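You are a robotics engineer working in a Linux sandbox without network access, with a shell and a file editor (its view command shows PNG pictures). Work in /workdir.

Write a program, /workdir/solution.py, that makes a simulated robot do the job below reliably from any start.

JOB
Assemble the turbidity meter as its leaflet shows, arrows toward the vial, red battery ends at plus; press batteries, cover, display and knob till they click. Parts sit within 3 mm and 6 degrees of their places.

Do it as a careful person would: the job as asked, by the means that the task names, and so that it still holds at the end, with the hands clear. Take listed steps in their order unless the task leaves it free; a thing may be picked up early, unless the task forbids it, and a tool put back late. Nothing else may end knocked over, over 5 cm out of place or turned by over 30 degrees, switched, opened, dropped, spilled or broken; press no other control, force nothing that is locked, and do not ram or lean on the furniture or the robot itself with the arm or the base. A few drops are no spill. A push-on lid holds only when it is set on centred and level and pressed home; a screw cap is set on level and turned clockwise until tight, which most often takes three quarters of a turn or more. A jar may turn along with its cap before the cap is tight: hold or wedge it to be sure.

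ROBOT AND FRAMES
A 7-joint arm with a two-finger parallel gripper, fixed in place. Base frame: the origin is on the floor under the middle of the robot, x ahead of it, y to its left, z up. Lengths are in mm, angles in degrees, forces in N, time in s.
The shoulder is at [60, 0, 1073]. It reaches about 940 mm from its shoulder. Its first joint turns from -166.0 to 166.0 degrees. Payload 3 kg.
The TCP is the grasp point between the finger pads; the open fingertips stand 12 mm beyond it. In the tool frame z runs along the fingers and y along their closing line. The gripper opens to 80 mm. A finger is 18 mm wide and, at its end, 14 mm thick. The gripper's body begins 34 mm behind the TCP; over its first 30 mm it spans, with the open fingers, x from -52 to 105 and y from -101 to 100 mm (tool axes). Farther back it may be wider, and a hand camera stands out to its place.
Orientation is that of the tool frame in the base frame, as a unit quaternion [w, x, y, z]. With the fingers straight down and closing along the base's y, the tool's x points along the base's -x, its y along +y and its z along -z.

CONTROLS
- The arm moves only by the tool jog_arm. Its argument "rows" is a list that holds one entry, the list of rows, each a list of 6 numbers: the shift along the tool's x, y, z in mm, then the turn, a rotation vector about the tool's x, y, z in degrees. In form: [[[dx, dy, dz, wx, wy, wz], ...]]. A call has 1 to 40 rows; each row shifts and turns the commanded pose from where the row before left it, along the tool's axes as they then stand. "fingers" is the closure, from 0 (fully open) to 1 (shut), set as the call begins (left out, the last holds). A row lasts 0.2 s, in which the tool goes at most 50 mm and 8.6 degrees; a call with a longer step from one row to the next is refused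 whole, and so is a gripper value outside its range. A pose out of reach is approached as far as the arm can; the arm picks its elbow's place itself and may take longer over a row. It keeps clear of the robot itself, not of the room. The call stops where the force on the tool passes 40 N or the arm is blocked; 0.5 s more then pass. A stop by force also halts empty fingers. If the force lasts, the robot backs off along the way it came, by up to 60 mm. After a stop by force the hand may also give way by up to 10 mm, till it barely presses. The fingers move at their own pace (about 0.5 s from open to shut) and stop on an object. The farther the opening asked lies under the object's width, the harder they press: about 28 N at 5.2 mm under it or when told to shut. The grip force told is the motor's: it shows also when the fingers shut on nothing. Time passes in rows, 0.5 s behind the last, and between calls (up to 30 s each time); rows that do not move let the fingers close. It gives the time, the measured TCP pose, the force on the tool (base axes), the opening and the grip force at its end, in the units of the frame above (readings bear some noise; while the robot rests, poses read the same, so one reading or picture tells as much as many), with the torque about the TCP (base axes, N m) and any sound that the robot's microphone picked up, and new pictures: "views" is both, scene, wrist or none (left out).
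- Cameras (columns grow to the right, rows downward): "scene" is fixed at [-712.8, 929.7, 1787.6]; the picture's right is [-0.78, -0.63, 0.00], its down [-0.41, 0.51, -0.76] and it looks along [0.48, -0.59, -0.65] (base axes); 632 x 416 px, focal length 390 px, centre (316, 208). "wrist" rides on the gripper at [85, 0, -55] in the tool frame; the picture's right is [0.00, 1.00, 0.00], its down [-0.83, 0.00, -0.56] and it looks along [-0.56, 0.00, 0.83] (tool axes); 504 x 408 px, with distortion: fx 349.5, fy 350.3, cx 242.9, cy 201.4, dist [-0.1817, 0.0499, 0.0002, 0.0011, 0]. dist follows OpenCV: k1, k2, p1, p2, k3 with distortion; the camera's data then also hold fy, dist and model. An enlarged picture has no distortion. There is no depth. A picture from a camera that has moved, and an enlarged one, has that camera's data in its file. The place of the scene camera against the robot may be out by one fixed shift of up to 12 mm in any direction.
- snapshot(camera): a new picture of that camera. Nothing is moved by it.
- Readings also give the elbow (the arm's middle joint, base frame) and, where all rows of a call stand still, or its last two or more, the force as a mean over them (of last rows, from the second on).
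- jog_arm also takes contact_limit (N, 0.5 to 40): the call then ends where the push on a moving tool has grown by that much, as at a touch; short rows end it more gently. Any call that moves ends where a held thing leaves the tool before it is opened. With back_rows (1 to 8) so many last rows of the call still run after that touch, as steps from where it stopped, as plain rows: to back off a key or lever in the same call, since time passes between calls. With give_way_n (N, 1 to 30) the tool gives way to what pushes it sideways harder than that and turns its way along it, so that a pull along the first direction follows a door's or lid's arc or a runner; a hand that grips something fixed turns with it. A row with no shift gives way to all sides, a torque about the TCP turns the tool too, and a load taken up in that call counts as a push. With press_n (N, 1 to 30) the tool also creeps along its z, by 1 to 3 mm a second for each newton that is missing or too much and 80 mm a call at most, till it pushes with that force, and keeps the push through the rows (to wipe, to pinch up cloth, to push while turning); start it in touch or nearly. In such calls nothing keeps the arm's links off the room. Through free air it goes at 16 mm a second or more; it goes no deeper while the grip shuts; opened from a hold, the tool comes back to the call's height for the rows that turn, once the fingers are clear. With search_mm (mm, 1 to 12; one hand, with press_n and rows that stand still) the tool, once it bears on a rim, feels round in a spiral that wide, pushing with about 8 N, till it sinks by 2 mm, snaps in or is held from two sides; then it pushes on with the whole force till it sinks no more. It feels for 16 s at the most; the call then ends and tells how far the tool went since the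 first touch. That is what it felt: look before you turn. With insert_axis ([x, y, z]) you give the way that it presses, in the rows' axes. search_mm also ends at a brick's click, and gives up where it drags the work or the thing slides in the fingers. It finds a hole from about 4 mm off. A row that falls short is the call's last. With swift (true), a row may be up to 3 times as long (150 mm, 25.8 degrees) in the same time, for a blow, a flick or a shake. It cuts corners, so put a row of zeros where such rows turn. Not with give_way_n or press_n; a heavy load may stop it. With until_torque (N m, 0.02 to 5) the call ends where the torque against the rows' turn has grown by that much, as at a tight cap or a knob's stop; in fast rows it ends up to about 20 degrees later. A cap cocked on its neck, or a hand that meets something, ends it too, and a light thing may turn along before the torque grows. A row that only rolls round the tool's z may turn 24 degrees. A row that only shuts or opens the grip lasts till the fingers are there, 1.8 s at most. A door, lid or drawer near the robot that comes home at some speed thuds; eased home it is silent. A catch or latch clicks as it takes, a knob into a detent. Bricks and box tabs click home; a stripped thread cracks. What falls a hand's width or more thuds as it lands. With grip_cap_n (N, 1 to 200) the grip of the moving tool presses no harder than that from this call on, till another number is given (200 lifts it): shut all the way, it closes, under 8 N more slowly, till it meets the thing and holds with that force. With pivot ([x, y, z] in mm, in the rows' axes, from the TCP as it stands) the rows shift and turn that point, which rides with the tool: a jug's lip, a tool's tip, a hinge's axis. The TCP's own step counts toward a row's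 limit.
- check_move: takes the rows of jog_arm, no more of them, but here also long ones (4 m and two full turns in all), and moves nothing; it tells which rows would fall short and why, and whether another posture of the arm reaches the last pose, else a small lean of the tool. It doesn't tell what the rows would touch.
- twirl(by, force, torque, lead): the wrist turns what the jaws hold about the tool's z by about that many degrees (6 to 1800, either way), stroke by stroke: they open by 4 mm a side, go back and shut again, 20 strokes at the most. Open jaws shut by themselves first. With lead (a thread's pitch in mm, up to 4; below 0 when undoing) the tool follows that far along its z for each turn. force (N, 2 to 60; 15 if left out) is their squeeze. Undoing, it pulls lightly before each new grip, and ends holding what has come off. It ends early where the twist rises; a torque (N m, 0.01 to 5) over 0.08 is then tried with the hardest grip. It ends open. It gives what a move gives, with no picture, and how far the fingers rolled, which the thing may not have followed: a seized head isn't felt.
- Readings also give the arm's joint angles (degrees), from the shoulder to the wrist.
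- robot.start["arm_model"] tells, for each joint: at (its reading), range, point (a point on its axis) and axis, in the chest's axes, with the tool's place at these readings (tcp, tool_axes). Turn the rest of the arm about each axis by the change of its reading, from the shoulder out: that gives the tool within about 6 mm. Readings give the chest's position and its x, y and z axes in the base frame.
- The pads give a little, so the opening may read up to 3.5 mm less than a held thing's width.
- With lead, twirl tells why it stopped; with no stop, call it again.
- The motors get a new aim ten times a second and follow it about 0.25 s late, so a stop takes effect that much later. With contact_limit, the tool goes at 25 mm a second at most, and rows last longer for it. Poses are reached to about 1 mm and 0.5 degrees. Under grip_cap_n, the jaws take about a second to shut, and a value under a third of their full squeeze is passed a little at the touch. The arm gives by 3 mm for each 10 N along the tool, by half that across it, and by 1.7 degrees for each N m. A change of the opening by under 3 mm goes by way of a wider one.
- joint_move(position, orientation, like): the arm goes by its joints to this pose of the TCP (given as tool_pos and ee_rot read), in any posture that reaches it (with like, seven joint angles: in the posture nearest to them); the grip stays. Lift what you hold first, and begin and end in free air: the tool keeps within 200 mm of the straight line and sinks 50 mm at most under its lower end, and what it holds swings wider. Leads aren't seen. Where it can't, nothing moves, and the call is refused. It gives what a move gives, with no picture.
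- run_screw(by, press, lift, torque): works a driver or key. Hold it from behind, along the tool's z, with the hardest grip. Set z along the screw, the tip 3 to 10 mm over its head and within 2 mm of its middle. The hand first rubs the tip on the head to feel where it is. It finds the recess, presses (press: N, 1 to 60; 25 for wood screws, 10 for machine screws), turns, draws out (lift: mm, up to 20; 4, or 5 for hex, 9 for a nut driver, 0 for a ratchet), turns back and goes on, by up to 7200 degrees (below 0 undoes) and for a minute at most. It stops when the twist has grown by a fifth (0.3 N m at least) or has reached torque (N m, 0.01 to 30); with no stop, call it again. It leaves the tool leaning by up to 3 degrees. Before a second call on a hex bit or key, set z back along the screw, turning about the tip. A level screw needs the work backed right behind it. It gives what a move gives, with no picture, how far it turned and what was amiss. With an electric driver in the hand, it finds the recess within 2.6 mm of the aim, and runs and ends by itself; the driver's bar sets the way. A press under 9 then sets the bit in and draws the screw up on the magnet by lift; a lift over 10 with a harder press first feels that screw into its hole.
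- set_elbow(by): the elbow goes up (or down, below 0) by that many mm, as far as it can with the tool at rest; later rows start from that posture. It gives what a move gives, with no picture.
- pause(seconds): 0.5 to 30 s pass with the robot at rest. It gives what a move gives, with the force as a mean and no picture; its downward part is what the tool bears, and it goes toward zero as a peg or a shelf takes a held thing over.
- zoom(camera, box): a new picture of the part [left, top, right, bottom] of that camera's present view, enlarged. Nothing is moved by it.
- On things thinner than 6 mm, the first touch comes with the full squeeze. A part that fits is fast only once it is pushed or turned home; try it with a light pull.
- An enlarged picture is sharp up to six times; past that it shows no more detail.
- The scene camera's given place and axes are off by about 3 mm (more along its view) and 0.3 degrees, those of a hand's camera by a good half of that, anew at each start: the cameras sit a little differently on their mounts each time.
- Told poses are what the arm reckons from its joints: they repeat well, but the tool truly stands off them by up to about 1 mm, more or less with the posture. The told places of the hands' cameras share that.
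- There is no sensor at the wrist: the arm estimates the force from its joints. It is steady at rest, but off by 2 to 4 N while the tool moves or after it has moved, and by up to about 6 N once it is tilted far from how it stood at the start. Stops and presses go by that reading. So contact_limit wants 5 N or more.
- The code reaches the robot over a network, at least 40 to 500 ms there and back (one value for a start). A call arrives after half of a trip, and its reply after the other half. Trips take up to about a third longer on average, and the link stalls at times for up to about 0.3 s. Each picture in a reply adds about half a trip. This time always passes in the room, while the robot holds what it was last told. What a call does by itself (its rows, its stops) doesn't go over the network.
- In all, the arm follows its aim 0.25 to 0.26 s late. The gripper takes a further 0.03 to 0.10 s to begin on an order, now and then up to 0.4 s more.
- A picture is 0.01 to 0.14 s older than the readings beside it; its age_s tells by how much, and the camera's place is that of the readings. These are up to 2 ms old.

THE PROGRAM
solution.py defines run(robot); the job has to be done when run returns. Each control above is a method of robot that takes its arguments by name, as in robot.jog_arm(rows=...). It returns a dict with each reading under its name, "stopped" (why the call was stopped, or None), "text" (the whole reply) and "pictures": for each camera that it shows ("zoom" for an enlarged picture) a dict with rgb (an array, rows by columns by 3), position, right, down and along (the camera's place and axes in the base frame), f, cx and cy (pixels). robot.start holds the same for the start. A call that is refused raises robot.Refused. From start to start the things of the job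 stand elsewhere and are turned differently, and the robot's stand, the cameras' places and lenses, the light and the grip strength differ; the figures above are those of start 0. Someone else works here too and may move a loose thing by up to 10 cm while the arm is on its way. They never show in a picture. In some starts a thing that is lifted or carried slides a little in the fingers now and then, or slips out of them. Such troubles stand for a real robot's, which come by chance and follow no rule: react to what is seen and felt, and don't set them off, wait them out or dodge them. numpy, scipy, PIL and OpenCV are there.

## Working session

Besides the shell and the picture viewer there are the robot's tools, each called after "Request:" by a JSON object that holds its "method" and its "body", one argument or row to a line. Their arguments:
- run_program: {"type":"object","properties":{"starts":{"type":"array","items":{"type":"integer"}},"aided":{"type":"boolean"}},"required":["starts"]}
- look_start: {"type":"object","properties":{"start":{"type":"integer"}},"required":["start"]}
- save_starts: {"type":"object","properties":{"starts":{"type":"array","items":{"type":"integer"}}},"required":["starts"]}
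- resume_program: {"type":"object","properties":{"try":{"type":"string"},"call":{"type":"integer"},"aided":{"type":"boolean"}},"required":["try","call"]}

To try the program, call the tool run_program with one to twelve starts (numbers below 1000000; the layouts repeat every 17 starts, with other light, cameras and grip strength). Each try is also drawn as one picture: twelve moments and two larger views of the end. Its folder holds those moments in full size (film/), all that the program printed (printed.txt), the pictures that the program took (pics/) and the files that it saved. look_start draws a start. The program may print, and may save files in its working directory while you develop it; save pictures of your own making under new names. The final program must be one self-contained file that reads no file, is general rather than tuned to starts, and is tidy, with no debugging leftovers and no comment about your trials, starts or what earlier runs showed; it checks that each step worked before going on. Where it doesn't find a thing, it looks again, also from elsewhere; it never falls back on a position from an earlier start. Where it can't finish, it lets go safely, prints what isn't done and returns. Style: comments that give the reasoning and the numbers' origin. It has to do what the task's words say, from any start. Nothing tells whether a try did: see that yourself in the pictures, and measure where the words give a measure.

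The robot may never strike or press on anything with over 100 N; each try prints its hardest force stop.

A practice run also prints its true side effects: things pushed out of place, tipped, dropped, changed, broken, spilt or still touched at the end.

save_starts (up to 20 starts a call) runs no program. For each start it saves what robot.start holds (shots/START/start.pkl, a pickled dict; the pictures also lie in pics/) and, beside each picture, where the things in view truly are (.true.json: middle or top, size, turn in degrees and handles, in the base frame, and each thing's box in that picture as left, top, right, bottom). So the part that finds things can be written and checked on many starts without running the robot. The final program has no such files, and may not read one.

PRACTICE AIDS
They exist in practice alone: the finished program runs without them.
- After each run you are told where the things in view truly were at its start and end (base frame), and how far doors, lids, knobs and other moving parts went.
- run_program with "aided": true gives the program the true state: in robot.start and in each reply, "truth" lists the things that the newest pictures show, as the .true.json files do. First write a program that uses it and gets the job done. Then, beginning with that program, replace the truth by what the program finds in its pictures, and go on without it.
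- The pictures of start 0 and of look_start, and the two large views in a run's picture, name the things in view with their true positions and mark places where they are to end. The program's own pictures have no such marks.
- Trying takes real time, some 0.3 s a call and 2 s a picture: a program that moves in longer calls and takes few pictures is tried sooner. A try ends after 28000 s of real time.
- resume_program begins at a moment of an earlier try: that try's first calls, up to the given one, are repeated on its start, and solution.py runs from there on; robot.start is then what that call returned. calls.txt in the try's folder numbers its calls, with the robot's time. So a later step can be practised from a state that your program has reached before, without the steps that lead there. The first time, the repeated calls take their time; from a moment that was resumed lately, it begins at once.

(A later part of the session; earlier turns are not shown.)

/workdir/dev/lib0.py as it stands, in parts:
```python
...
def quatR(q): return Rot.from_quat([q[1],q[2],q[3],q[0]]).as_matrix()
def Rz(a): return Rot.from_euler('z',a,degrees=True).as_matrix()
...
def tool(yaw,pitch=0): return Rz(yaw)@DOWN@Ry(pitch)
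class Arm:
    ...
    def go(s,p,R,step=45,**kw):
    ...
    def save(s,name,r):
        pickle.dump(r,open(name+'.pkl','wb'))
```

Request:
{"method": "run_program", "body": {
  "starts": [0],
  "aided": true
}}

```text
start 0: the program ran to its end; ended at 8 s after 9 calls; force stops 0; side effects: none; picture: runs/003_start0/film.png
truly, at the start (base frame, mm): lamp block middle [658.0, 380.0, 758.0], turned -95.0 degrees; sensor block middle [367.0, 663.0, 758.0], turned -179.0 degrees; sensor block middle [422.0, 552.0, 758.0], turned -129.0 degrees; lens block middle [311.0, 573.0, 758.0], turned 133.0 degrees; sealed sample vial middle [720.0, 396.0, 769.0], turned -54.0 degrees; light hood middle [710.0, 195.0, 762.0], turned 179.0 degrees; green battery middle [733.0, 330.0, 747.0], turned 97.0 degrees; green battery middle [752.0, 277.0, 747.0], turned 35.0 degrees; battery cover middle [608.0, 324.0, 747.0], turned 28.0 degrees; display module middle [428.0, 725.0, 747.0], turned -156.0 degrees; zero knob middle [530.0, 390.0, 748.0], turned -82.0 degrees
truly, at the end (base frame, mm): lamp block middle [658.0, 380.0, 758.0], turned -95.0 degrees; sensor block middle [367.0, 663.0, 758.0], turned -179.0 degrees; sensor block middle [422.0, 552.0, 758.0], turned -129.0 degrees; lens block middle [311.0, 573.0, 758.0], turned 133.0 degrees; sealed sample vial middle [720.0, 396.0, 769.0], turned -54.0 degrees; light hood middle [710.0, 195.0, 762.0], turned 179.0 degrees; green battery middle [733.0, 330.0, 747.0], turned 97.0 degrees; green battery middle [752.0, 277.0, 747.0], turned 35.0 degrees; battery cover middle [608.0, 324.0, 747.0], turned 28.0 degrees; display module middle [428.0, 725.0, 747.0], turned -156.0 degrees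; zero knob middle [530.0, 390.0, 748.0], turned -82.0 degrees; leaflet middle [704.0, 604.0, 873.0], turned -46.0 degrees; battery rest middle [685.0, 282.0, 743.0], turned -45.0 degrees
{'name': 'lamp block', 'centre': [658.0, 380.0, 758.0], 'size': [22.0, 22.0, 36.0], 'yaw': -95.0, 'tilt': 0, 'foot_top_z': [740.0, 776.0]}
{'name': 'sensor block', 'centre': [367.0, 663.0, 758.0], 'size': [22.0, 22.0, 36.0], 'yaw': -179.0, 'tilt': 0, 'foot_top_z': [740.0, 776.0]}
{'name': 'sensor block', 'centre': [422.0, 552.0, 758.0], 'size': [22.0, 22.0, 36.0], 'yaw': -129.0, 'tilt': 0, 'foot_top_z': [740.0, 776.0]}
{'name': 'lens block', 'centre': [311.0, 573.0, 758.0], 'size': [12.0, 26.0, 36.0], 'yaw': 133.0, 'tilt': 0, 'foot_top_z': [740.0, 776.0]}
{'name': 'sealed sample vial', 'centre': [720.0, 396.0, 769.0], 'size': [25.0, 25.0, 58.0], 'yaw': -54.0, 'tilt': 0, 'foot_top_z': [740.0, 798.0]}
{'name': 'light hood', 'centre': [710.0, 195.0, 762.0], 'size': [35.0, 35.0, 44.0], 'yaw': 179.0, 'tilt': 0, 'foot_top_z': [740.0, 784.0]}
{'name': 'green battery', 'centre': [733.0, 330.0, 747.0], 'size': [50.0, 14.0, 15.0], 'yaw': 97.0, 'tilt': 9, 'foot_top_z': [739.0, 755.0]}
{'name': 'green battery', 'centre': [752.0, 277.0, 747.0], 'size': [50.0, 14.0, 15.0], 'yaw': 35.0, 'tilt': 9, 'foot_top_z': [739.0, 755.0]}
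{'name': 'battery cover', 'centre': [608.0, 324.0, 747.0], 'size': [62.0, 72.0, 14.0], 'yaw': 28.0, 'tilt': 0, 'foot_top_z': [740.0, 754.0]}
{'name': 'display module', 'centre': [428.0, 725.0, 747.0], 'size': [44.0, 26.0, 14.0], 'yaw': -156.0, 'tilt': 0, 'foot_top_z': [740.0, 754.0]}
{'name': 'zero knob', 'centre': [530.0, 390.0, 748.0], 'size': [20.0, 20.0, 16.0], 'yaw': -82.0, 'tilt': 0, 'foot_top_z': [740.0, 756.0]}
go [ 300.  350. 1100.] [300.2, 349.7, 1099.6] None [68.1, -23.3, -11.5, 138.1, -4.9, 64.7, 14.4]
go [ 460.1  460.1 1095. ] [460.3, 459.2, 1095.5] None [63.5, 10.3, -15.6, 102.0, 2.7, 68.6, 2.4]
time_s: 3.7
tool_pos: [460.3, 459.2, 1095.5]
ee_rot: [-0.002, -0.38, 0.925, -0.004]
contact_force: [-0.6, -1.2, -1.4]
ft_torque: [-0.06, -0.25, -0.11]
opening: 80.1
finger_force: 0.1
joint angles: [63.5, 10.3, -15.6, 102.0, 2.7, 68.6, 2.4]
elbow: [139.9, 111.0, 1369.9]
joints allow a turn about the tool's z of: [120.0, -210.0]
chest position: [-0.2, -0.1, 1072.8]
chest axes: [[1.0, 0.0, 0.0001], [0.0, 1.0, 0.0001], [-0.0001, -0.0001, 1.0]]
go [ 468.1  558.1 1048.9] [468.2, 559.1, 1049.8] None [68.4, 19.3, -15.7, 101.1, 4.1, 45.2, 6.4]
1.70 times; it has an f, cx and cy of its own
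go [ 508.   508.  1014.2] [507.7, 507.3, 1013.5] None [54.7, 49.1, -13.0, 50.9, 10.0, 105.7, 0.0]
0.85 times; it has an f, cx and cy of its own
```

```bash
cd /workdir; ls -R runs/003_start0; cat runs/003_start0/calls.txt; cat runs/003_start0/pics/*zoom.json
```

```text
runs/003_start0:
a.pkl
b.pkl
c.pkl
calls.txt
film
film.png
pics
printed.txt
solution.py
z0.pkl
z1.pkl
z2.pkl
z3.pkl
z5.pkl

runs/003_start0/film:
00_0s.png
01_0s.png
02_0s.png
03_5s.png
04_5s.png
05_5s.png
06_5s.png
07_5s.png
08_5s.png
09_8s.png
10_8s.png
11_8s.png

runs/003_start0/pics:
000_scene.json
000_scene.png
000_wrist.json
000_wrist.png
002_wrist.json
002_wrist.png
003_wrist.json
003_wrist.png
005_zoom.json
005_zoom.png
006_zoom.json
006_zoom.png
007_zoom.json
007_zoom.png
008_zoom.json
008_zoom.png
009_wrist.json
009_wrist.png
010_zoom.json
010_zoom.png
1 2.1 s jog_arm
2 3.7 s jog_arm
3 5.1 s jog_arm
4 5.3 s zoom
5 5.5 s zoom
6 5.8 s zoom
7 6.0 s zoom
8 8.1 s jog_arm
9 8.3 s zoom
{"position": [399.5, 491.7, 1079.3], "right": [-0.7109, 0.7032, 0.0014], "down": [0.4565, 0.46, 0.7616], "along": [0.535, 0.5421, -0.648], "f": 600.8, "cx": 487.5, "cy": 403.0, "age_s": 0.038}{"position": [399.5, 491.5, 1079.2], "right": [-0.7109, 0.7033, 0.0018], "down": [0.4565, 0.4595, 0.7619], "along": [0.5351, 0.5424, -0.6476], "f": 595.2, "cx": -15.6, "cy": 402.0, "age_s": 0.035}{"position": [399.6, 491.5, 1079.3], "right": [-0.7108, 0.7034, 0.0019], "down": [0.4565, 0.4593, 0.762], "along": [0.5351, 0.5425, -0.6475], "f": 599.8, "cx": 487.5, "cy": -4.6, "age_s": 0.042}{"position": [399.6, 491.5, 1079.3], "right": [-0.7108, 0.7034, 0.0018], "down": [0.4565, 0.4593, 0.762], "along": [0.5351, 0.5425, -0.6475], "f": 594.4, "cx": -15.5, "cy": -3.5, "age_s": 0.028}{"position": [468.6, 471.0, 1099.0], "right": [-0.7011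, 0.7131, 0.001], "down": [0.7037, 0.6916, 0.163], "along": [0.1155, 0.1149, -0.9866], "f": 298.8, "cx": 242.8, "cy": 201.4, "age_s": 0.016}
```

View /workdir/runs/003_start0/film.png

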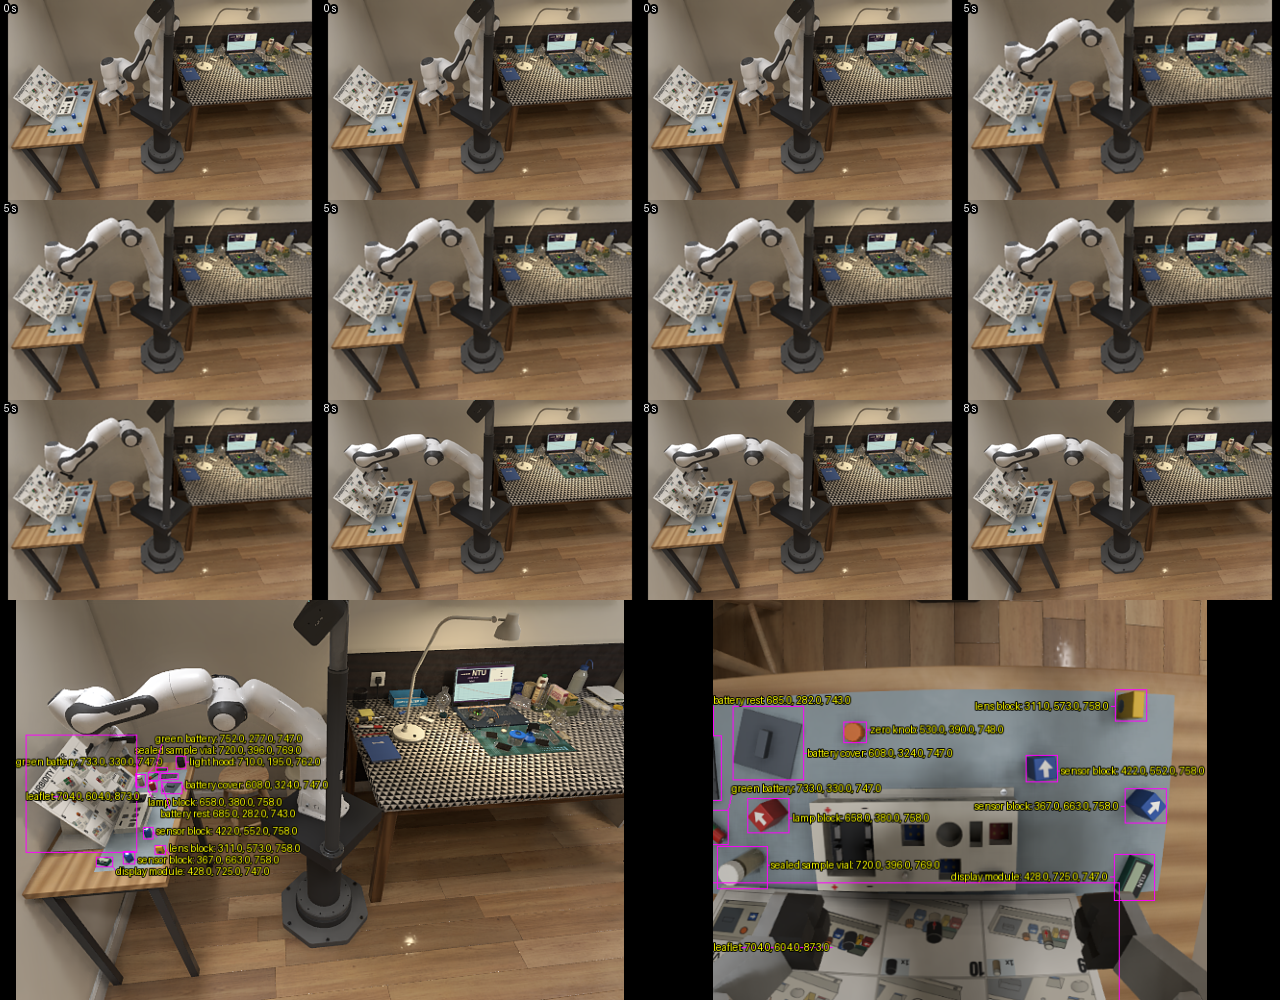

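```bash
cd /workdir; python3 -c "
import cv2,numpy as np
d='runs/003_start0/pics/'
z=[cv2.imread(d+'00%d_zoom.png'%i) for i in (5,6,7,8)]
print([a.shape for a in z])
m=np.vstack([np.hstack(z[:2]),np.hstack(z[2:])])[::-1,::-1]
cv2.imwrite('dev/v.png',m)
"
```

```text
[(408, 504, 3), (408, 504, 3), (408, 504, 3), (408, 504, 3)]
```

View /workdir/dev/v.png

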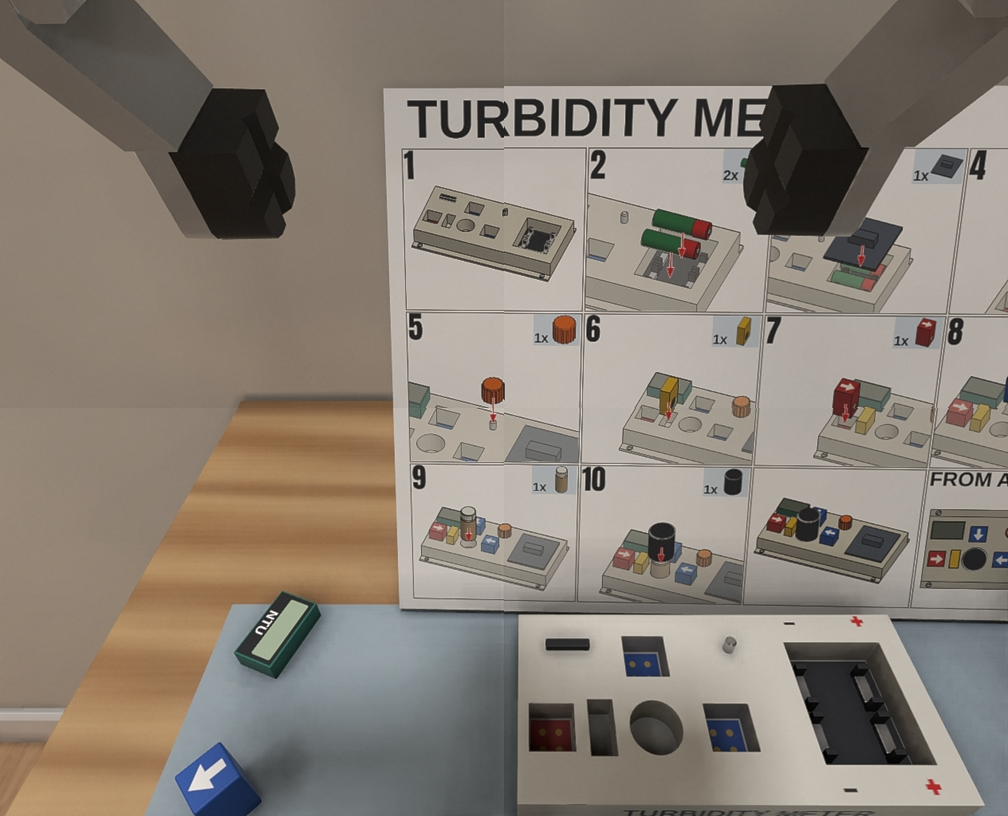

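```bash
cd /workdir; cat >> dev/lib0.py <<'E'
def proj(c,P):
    d=np.array(P,float)-c['position']; x=d@c['right']/(d@c['along']); y=d@c['down']/(d@c['along'])
    if 'dist' in c:
        k1,k2,p1,p2,k3=c['dist']; r2=x*x+y*y; f=1+k1*r2+k2*r2*r2
        x,y=x*f+2*p1*x*y+p2*(r2+2*x*x),y*f+p1*(r2+2*y*y)+2*p2*x*y
    return np.array([c['cx']+c['f']*x,c['cy']+c.get('fy',c['f'])*y])
def zoomat(robot,c,P,w):
    u,v=proj(c,P); h=w*408/504
    l=min(max(u-w/2,0),504-w); t=min(max(v-h/2,0),408-h)
    return robot.zoom(camera='wrist',box=[int(l),int(t),int(l+w),int(t+h)])
E
cat dev/lib0.py > solution.py; cat >> solution.py <<'E'
def run(robot):
    a=Arm(robot)
    a.go([300,350,1100],tool(45))
    C=np.array([704,604,873.]); ex=Rz(-46)@[1,0,0]; ey=Rz(-46)@[0,1,0]
    up=ey*math.sin(math.radians(35))+np.array([0,0,math.cos(math.radians(35))])
    cam=C-ey*300+[0,0,150]
    r=a.cam(cam,44,-40,views='wrist'); c=r['pictures']['wrist']
    for row in range(3):
        for col in range(4):
            zoomat(robot,c,C+ex*(col-1.5)*102+up*((1-row)*88-12)-ey*3,135)
    r=a.cam([560,470,1000],44,20,views='wrist'); c=r['pictures']['wrist']; a.save('c',r)
    B=np.array([590,490,760.])
    for k in (-75,-25,25,75):
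        z=zoomat(robot,c,B+ex*k,170); a.save('b%d'%k,z)
E
```

```text
(no output)
```

Request:
{"method": "run_program", "body": {
  "starts": [0],
  "aided": true
}}

```text
start 0: the program ran to its end; ended at 11 s after 19 calls; force stops 0; side effects: none; picture: runs/004_start0/film.png
truly, at the start (base frame, mm): lamp block middle [658.0, 380.0, 758.0], turned -95.0 degrees; sensor block middle [367.0, 663.0, 758.0], turned -179.0 degrees; sensor block middle [422.0, 552.0, 758.0], turned -129.0 degrees; lens block middle [311.0, 573.0, 758.0], turned 133.0 degrees; sealed sample vial middle [720.0, 396.0, 769.0], turned -54.0 degrees; light hood middle [710.0, 195.0, 762.0], turned 179.0 degrees; green battery middle [733.0, 330.0, 747.0], turned 97.0 degrees; green battery middle [752.0, 277.0, 747.0], turned 35.0 degrees; battery cover middle [608.0, 324.0, 747.0], turned 28.0 degrees; display module middle [428.0, 725.0, 747.0], turned -156.0 degrees; zero knob middle [530.0, 390.0, 748.0], turned -82.0 degrees
truly, at the end (base frame, mm): lamp block middle [658.0, 380.0, 758.0], turned -95.0 degrees; sensor block middle [367.0, 663.0, 758.0], turned -179.0 degrees; sensor block middle [422.0, 552.0, 758.0], turned -129.0 degrees; lens block middle [311.0, 573.0, 758.0], turned 133.0 degrees; sealed sample vial middle [720.0, 396.0, 769.0], turned -54.0 degrees; light hood middle [710.0, 195.0, 762.0], turned 179.0 degrees; green battery middle [733.0, 330.0, 747.0], turned 97.0 degrees; green battery middle [752.0, 277.0, 747.0], turned 35.0 degrees; battery cover middle [608.0, 324.0, 747.0], turned 28.0 degrees; display module middle [428.0, 725.0, 747.0], turned -156.0 degrees; zero knob middle [530.0, 390.0, 748.0], turned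 -82.0 degrees; leaflet middle [704.0, 604.0, 873.0], turned -46.0 degrees; battery rest middle [685.0, 282.0, 743.0], turned -45.0 degrees
go [ 300.  350. 1100.] [300.2, 349.5, 1099.9] None [68.3, -23.4, -11.7, 138.2, -4.9, 64.7, 14.5]
go [ 560.5  465.4 1035.5] [559.9, 464.7, 1035.6] None [54.3, 14.6, -9.8, 121.6, 16.5, 4.4, -14.6]
go [603.9 512.4 919.2] [600.7, 507.9, 925.6] None [46.3, 69.7, -11.3, 26.5, 10.1, 100.4, -2.6]
```

```bash
cd /workdir; cat > dev/mont.py <<'E'
import cv2,numpy as np,sys
# usage: mont.py cols rot180 scale files...
cols=int(sys.argv[1]);rot=int(sys.argv[2]);sc=float(sys.argv[3])
z=[cv2.imread(f) for f in sys.argv[4:]]
if rot: z=[a[::-1,::-1].copy() for a in z]
H=max(a.shape[0] for a in z);W=max(a.shape[1] for a in z)
o=[]
for a,f in zip(z,sys.argv[4:]):
    a=cv2.copyMakeBorder(a,0,H-a.shape[0],0,W-a.shape[1],0)
    a=cv2.resize(a,None,fx=sc,fy=sc,interpolation=cv2.INTER_AREA if sc<1 else cv2.INTER_CUBIC)
    cv2.putText(a,f.split('/')[-1][:-4][:22],(3,a.shape[0]-5),0,0.45,(0,255,255),1);o.append(a)
while len(o)%cols:o.append(o[0]*0)
cv2.imwrite('dev/v.png',np.vstack([np.hstack(o[i:i+cols]) for i in range(0,len(o),cols)]))
E
ls runs/004_start0/pics/*.png; python3 dev/mont.py 4 1 0.95 $(ls runs/004_start0/pics/*zoom.png | head -12); cp dev/v.png dev/v1.png;  python3 dev/mont.py 2 1 1.2 $(ls runs/004_start0/pics/*zoom.png | tail -4)
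```

```text
runs/004_start0/pics/000_scene.png
runs/004_start0/pics/000_wrist.png
runs/004_start0/pics/002_wrist.png
runs/004_start0/pics/003_zoom.png
runs/004_start0/pics/004_zoom.png
runs/004_start0/pics/005_zoom.png
runs/004_start0/pics/006_zoom.png
runs/004_start0/pics/008_zoom.png
runs/004_start0/pics/009_zoom.png
runs/004_start0/pics/010_zoom.png
runs/004_start0/pics/011_zoom.png
runs/004_start0/pics/012_zoom.png
runs/004_start0/pics/013_zoom.png
runs/004_start0/pics/014_zoom.png
runs/004_start0/pics/015_zoom.png
runs/004_start0/pics/016_wrist.png
runs/004_start0/pics/017_zoom.png
runs/004_start0/pics/018_zoom.png
runs/004_start0/pics/020_zoom.png
runs/004_start0/pics/021_zoom.png
```

View /workdir/dev/v1.png

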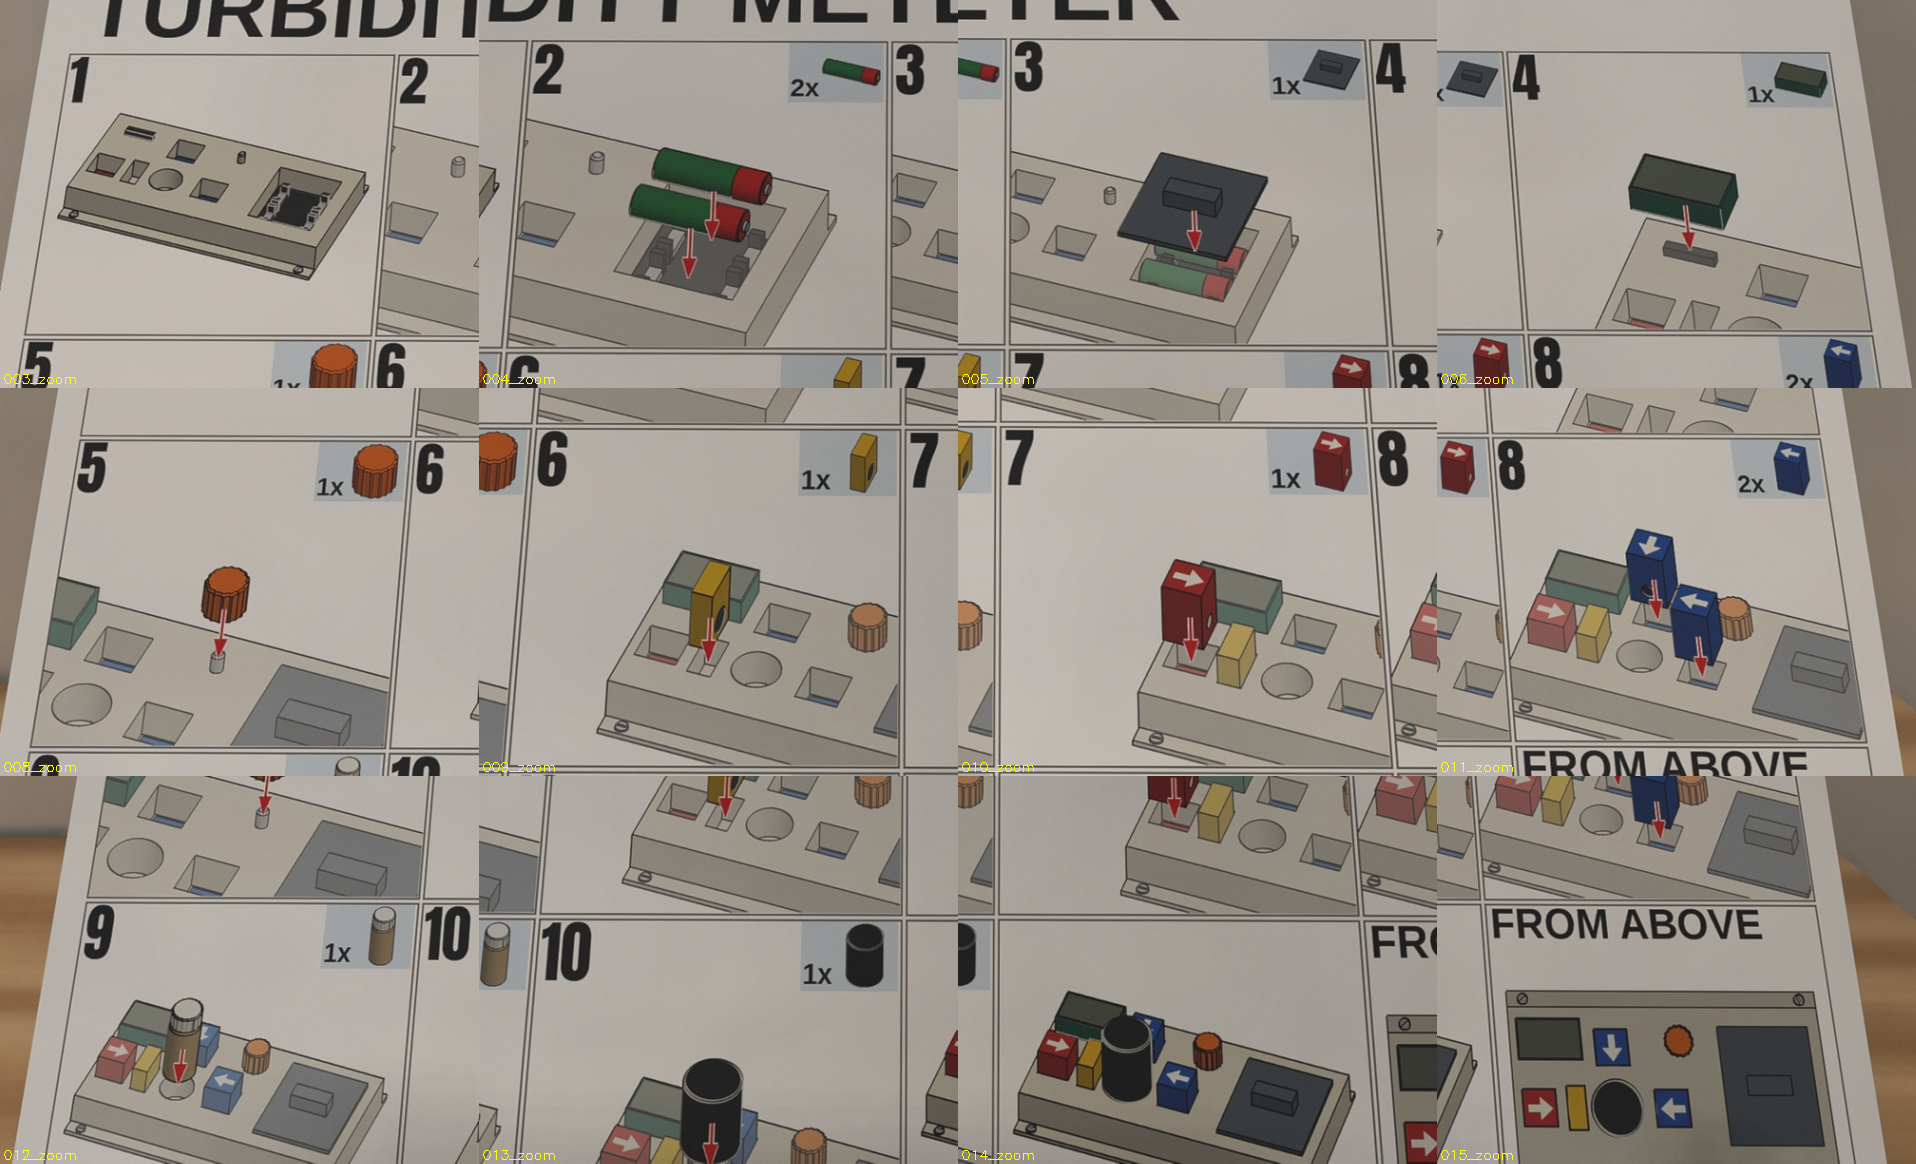

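View /workdir/dev/v.png

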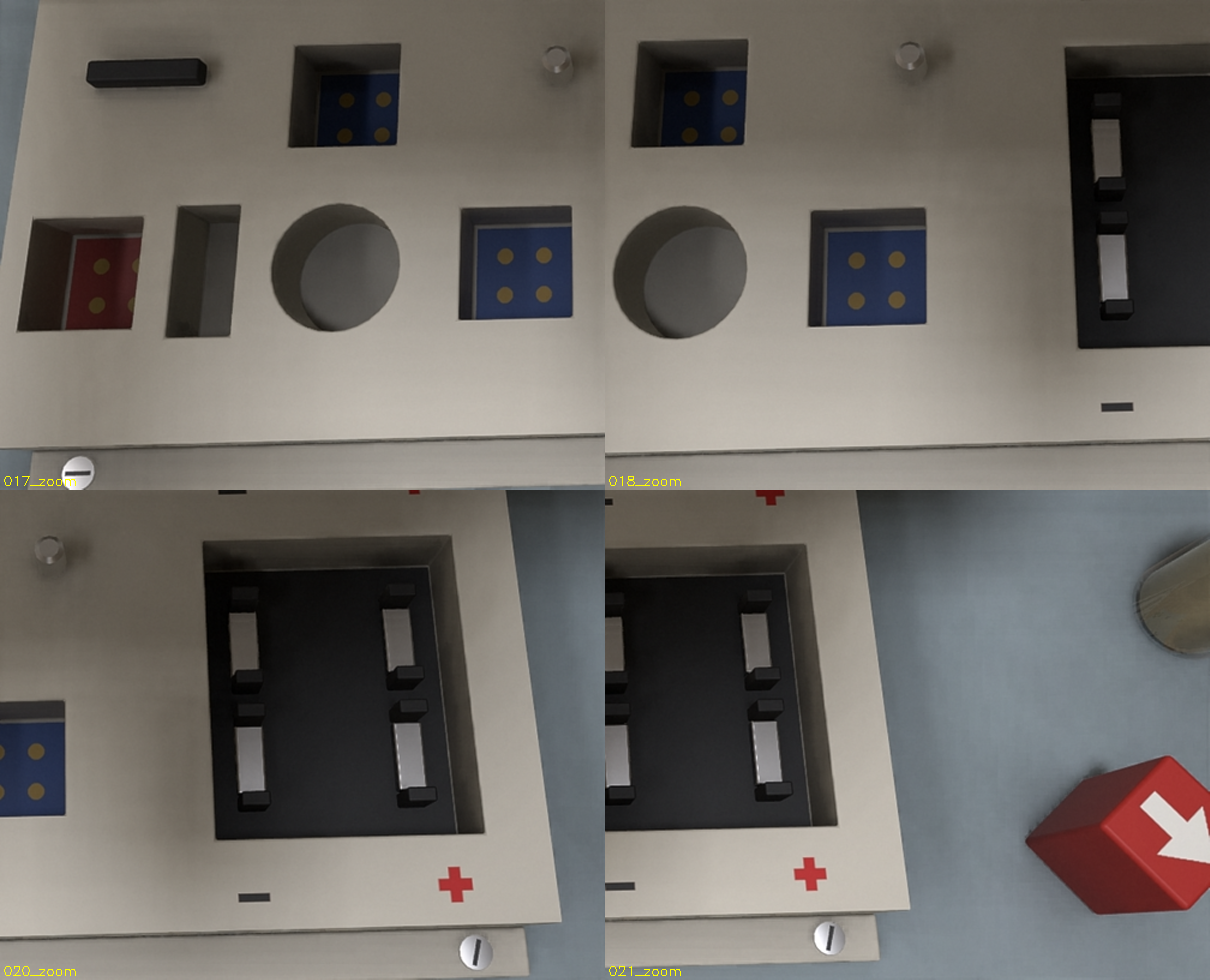

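```bash
cd /workdir; cat dev/lib0.py > solution.py; cat >> solution.py <<'E'
def run(robot):
    a=Arm(robot)
    P=np.array([t['centre'] for t in robot.start['truth']])[:,:2]
    m=P.mean(0); az=math.degrees(math.atan2(m[1],m[0]-60))
    az=45 if az>25 else 0
    u=Rz(az)@[1,0,0]; w=Rz(az)@[0,1,0]
    S=np.array([60,0,0.])
    p=np.array(robot.start['tool_pos']); 
    a.go([p[0],p[1],1150],quatR(robot.start['ee_rot']))
    r=a.cam(S+u*400+[0,0,1230],az,5,views='wrist'); a.save('o0',r)
    r=a.cam(S+u*480+w*170+[0,0,1100],az,5,views='wrist'); a.save('o1',r)
    r=a.cam(S+u*480-w*170+[0,0,1100],az,5,views='wrist'); a.save('o2',r)
    r=a.cam(S+u*520+[0,0,1050],az,5,views='wrist'); a.save('o3',r)
E
```

```text
(no output)
```

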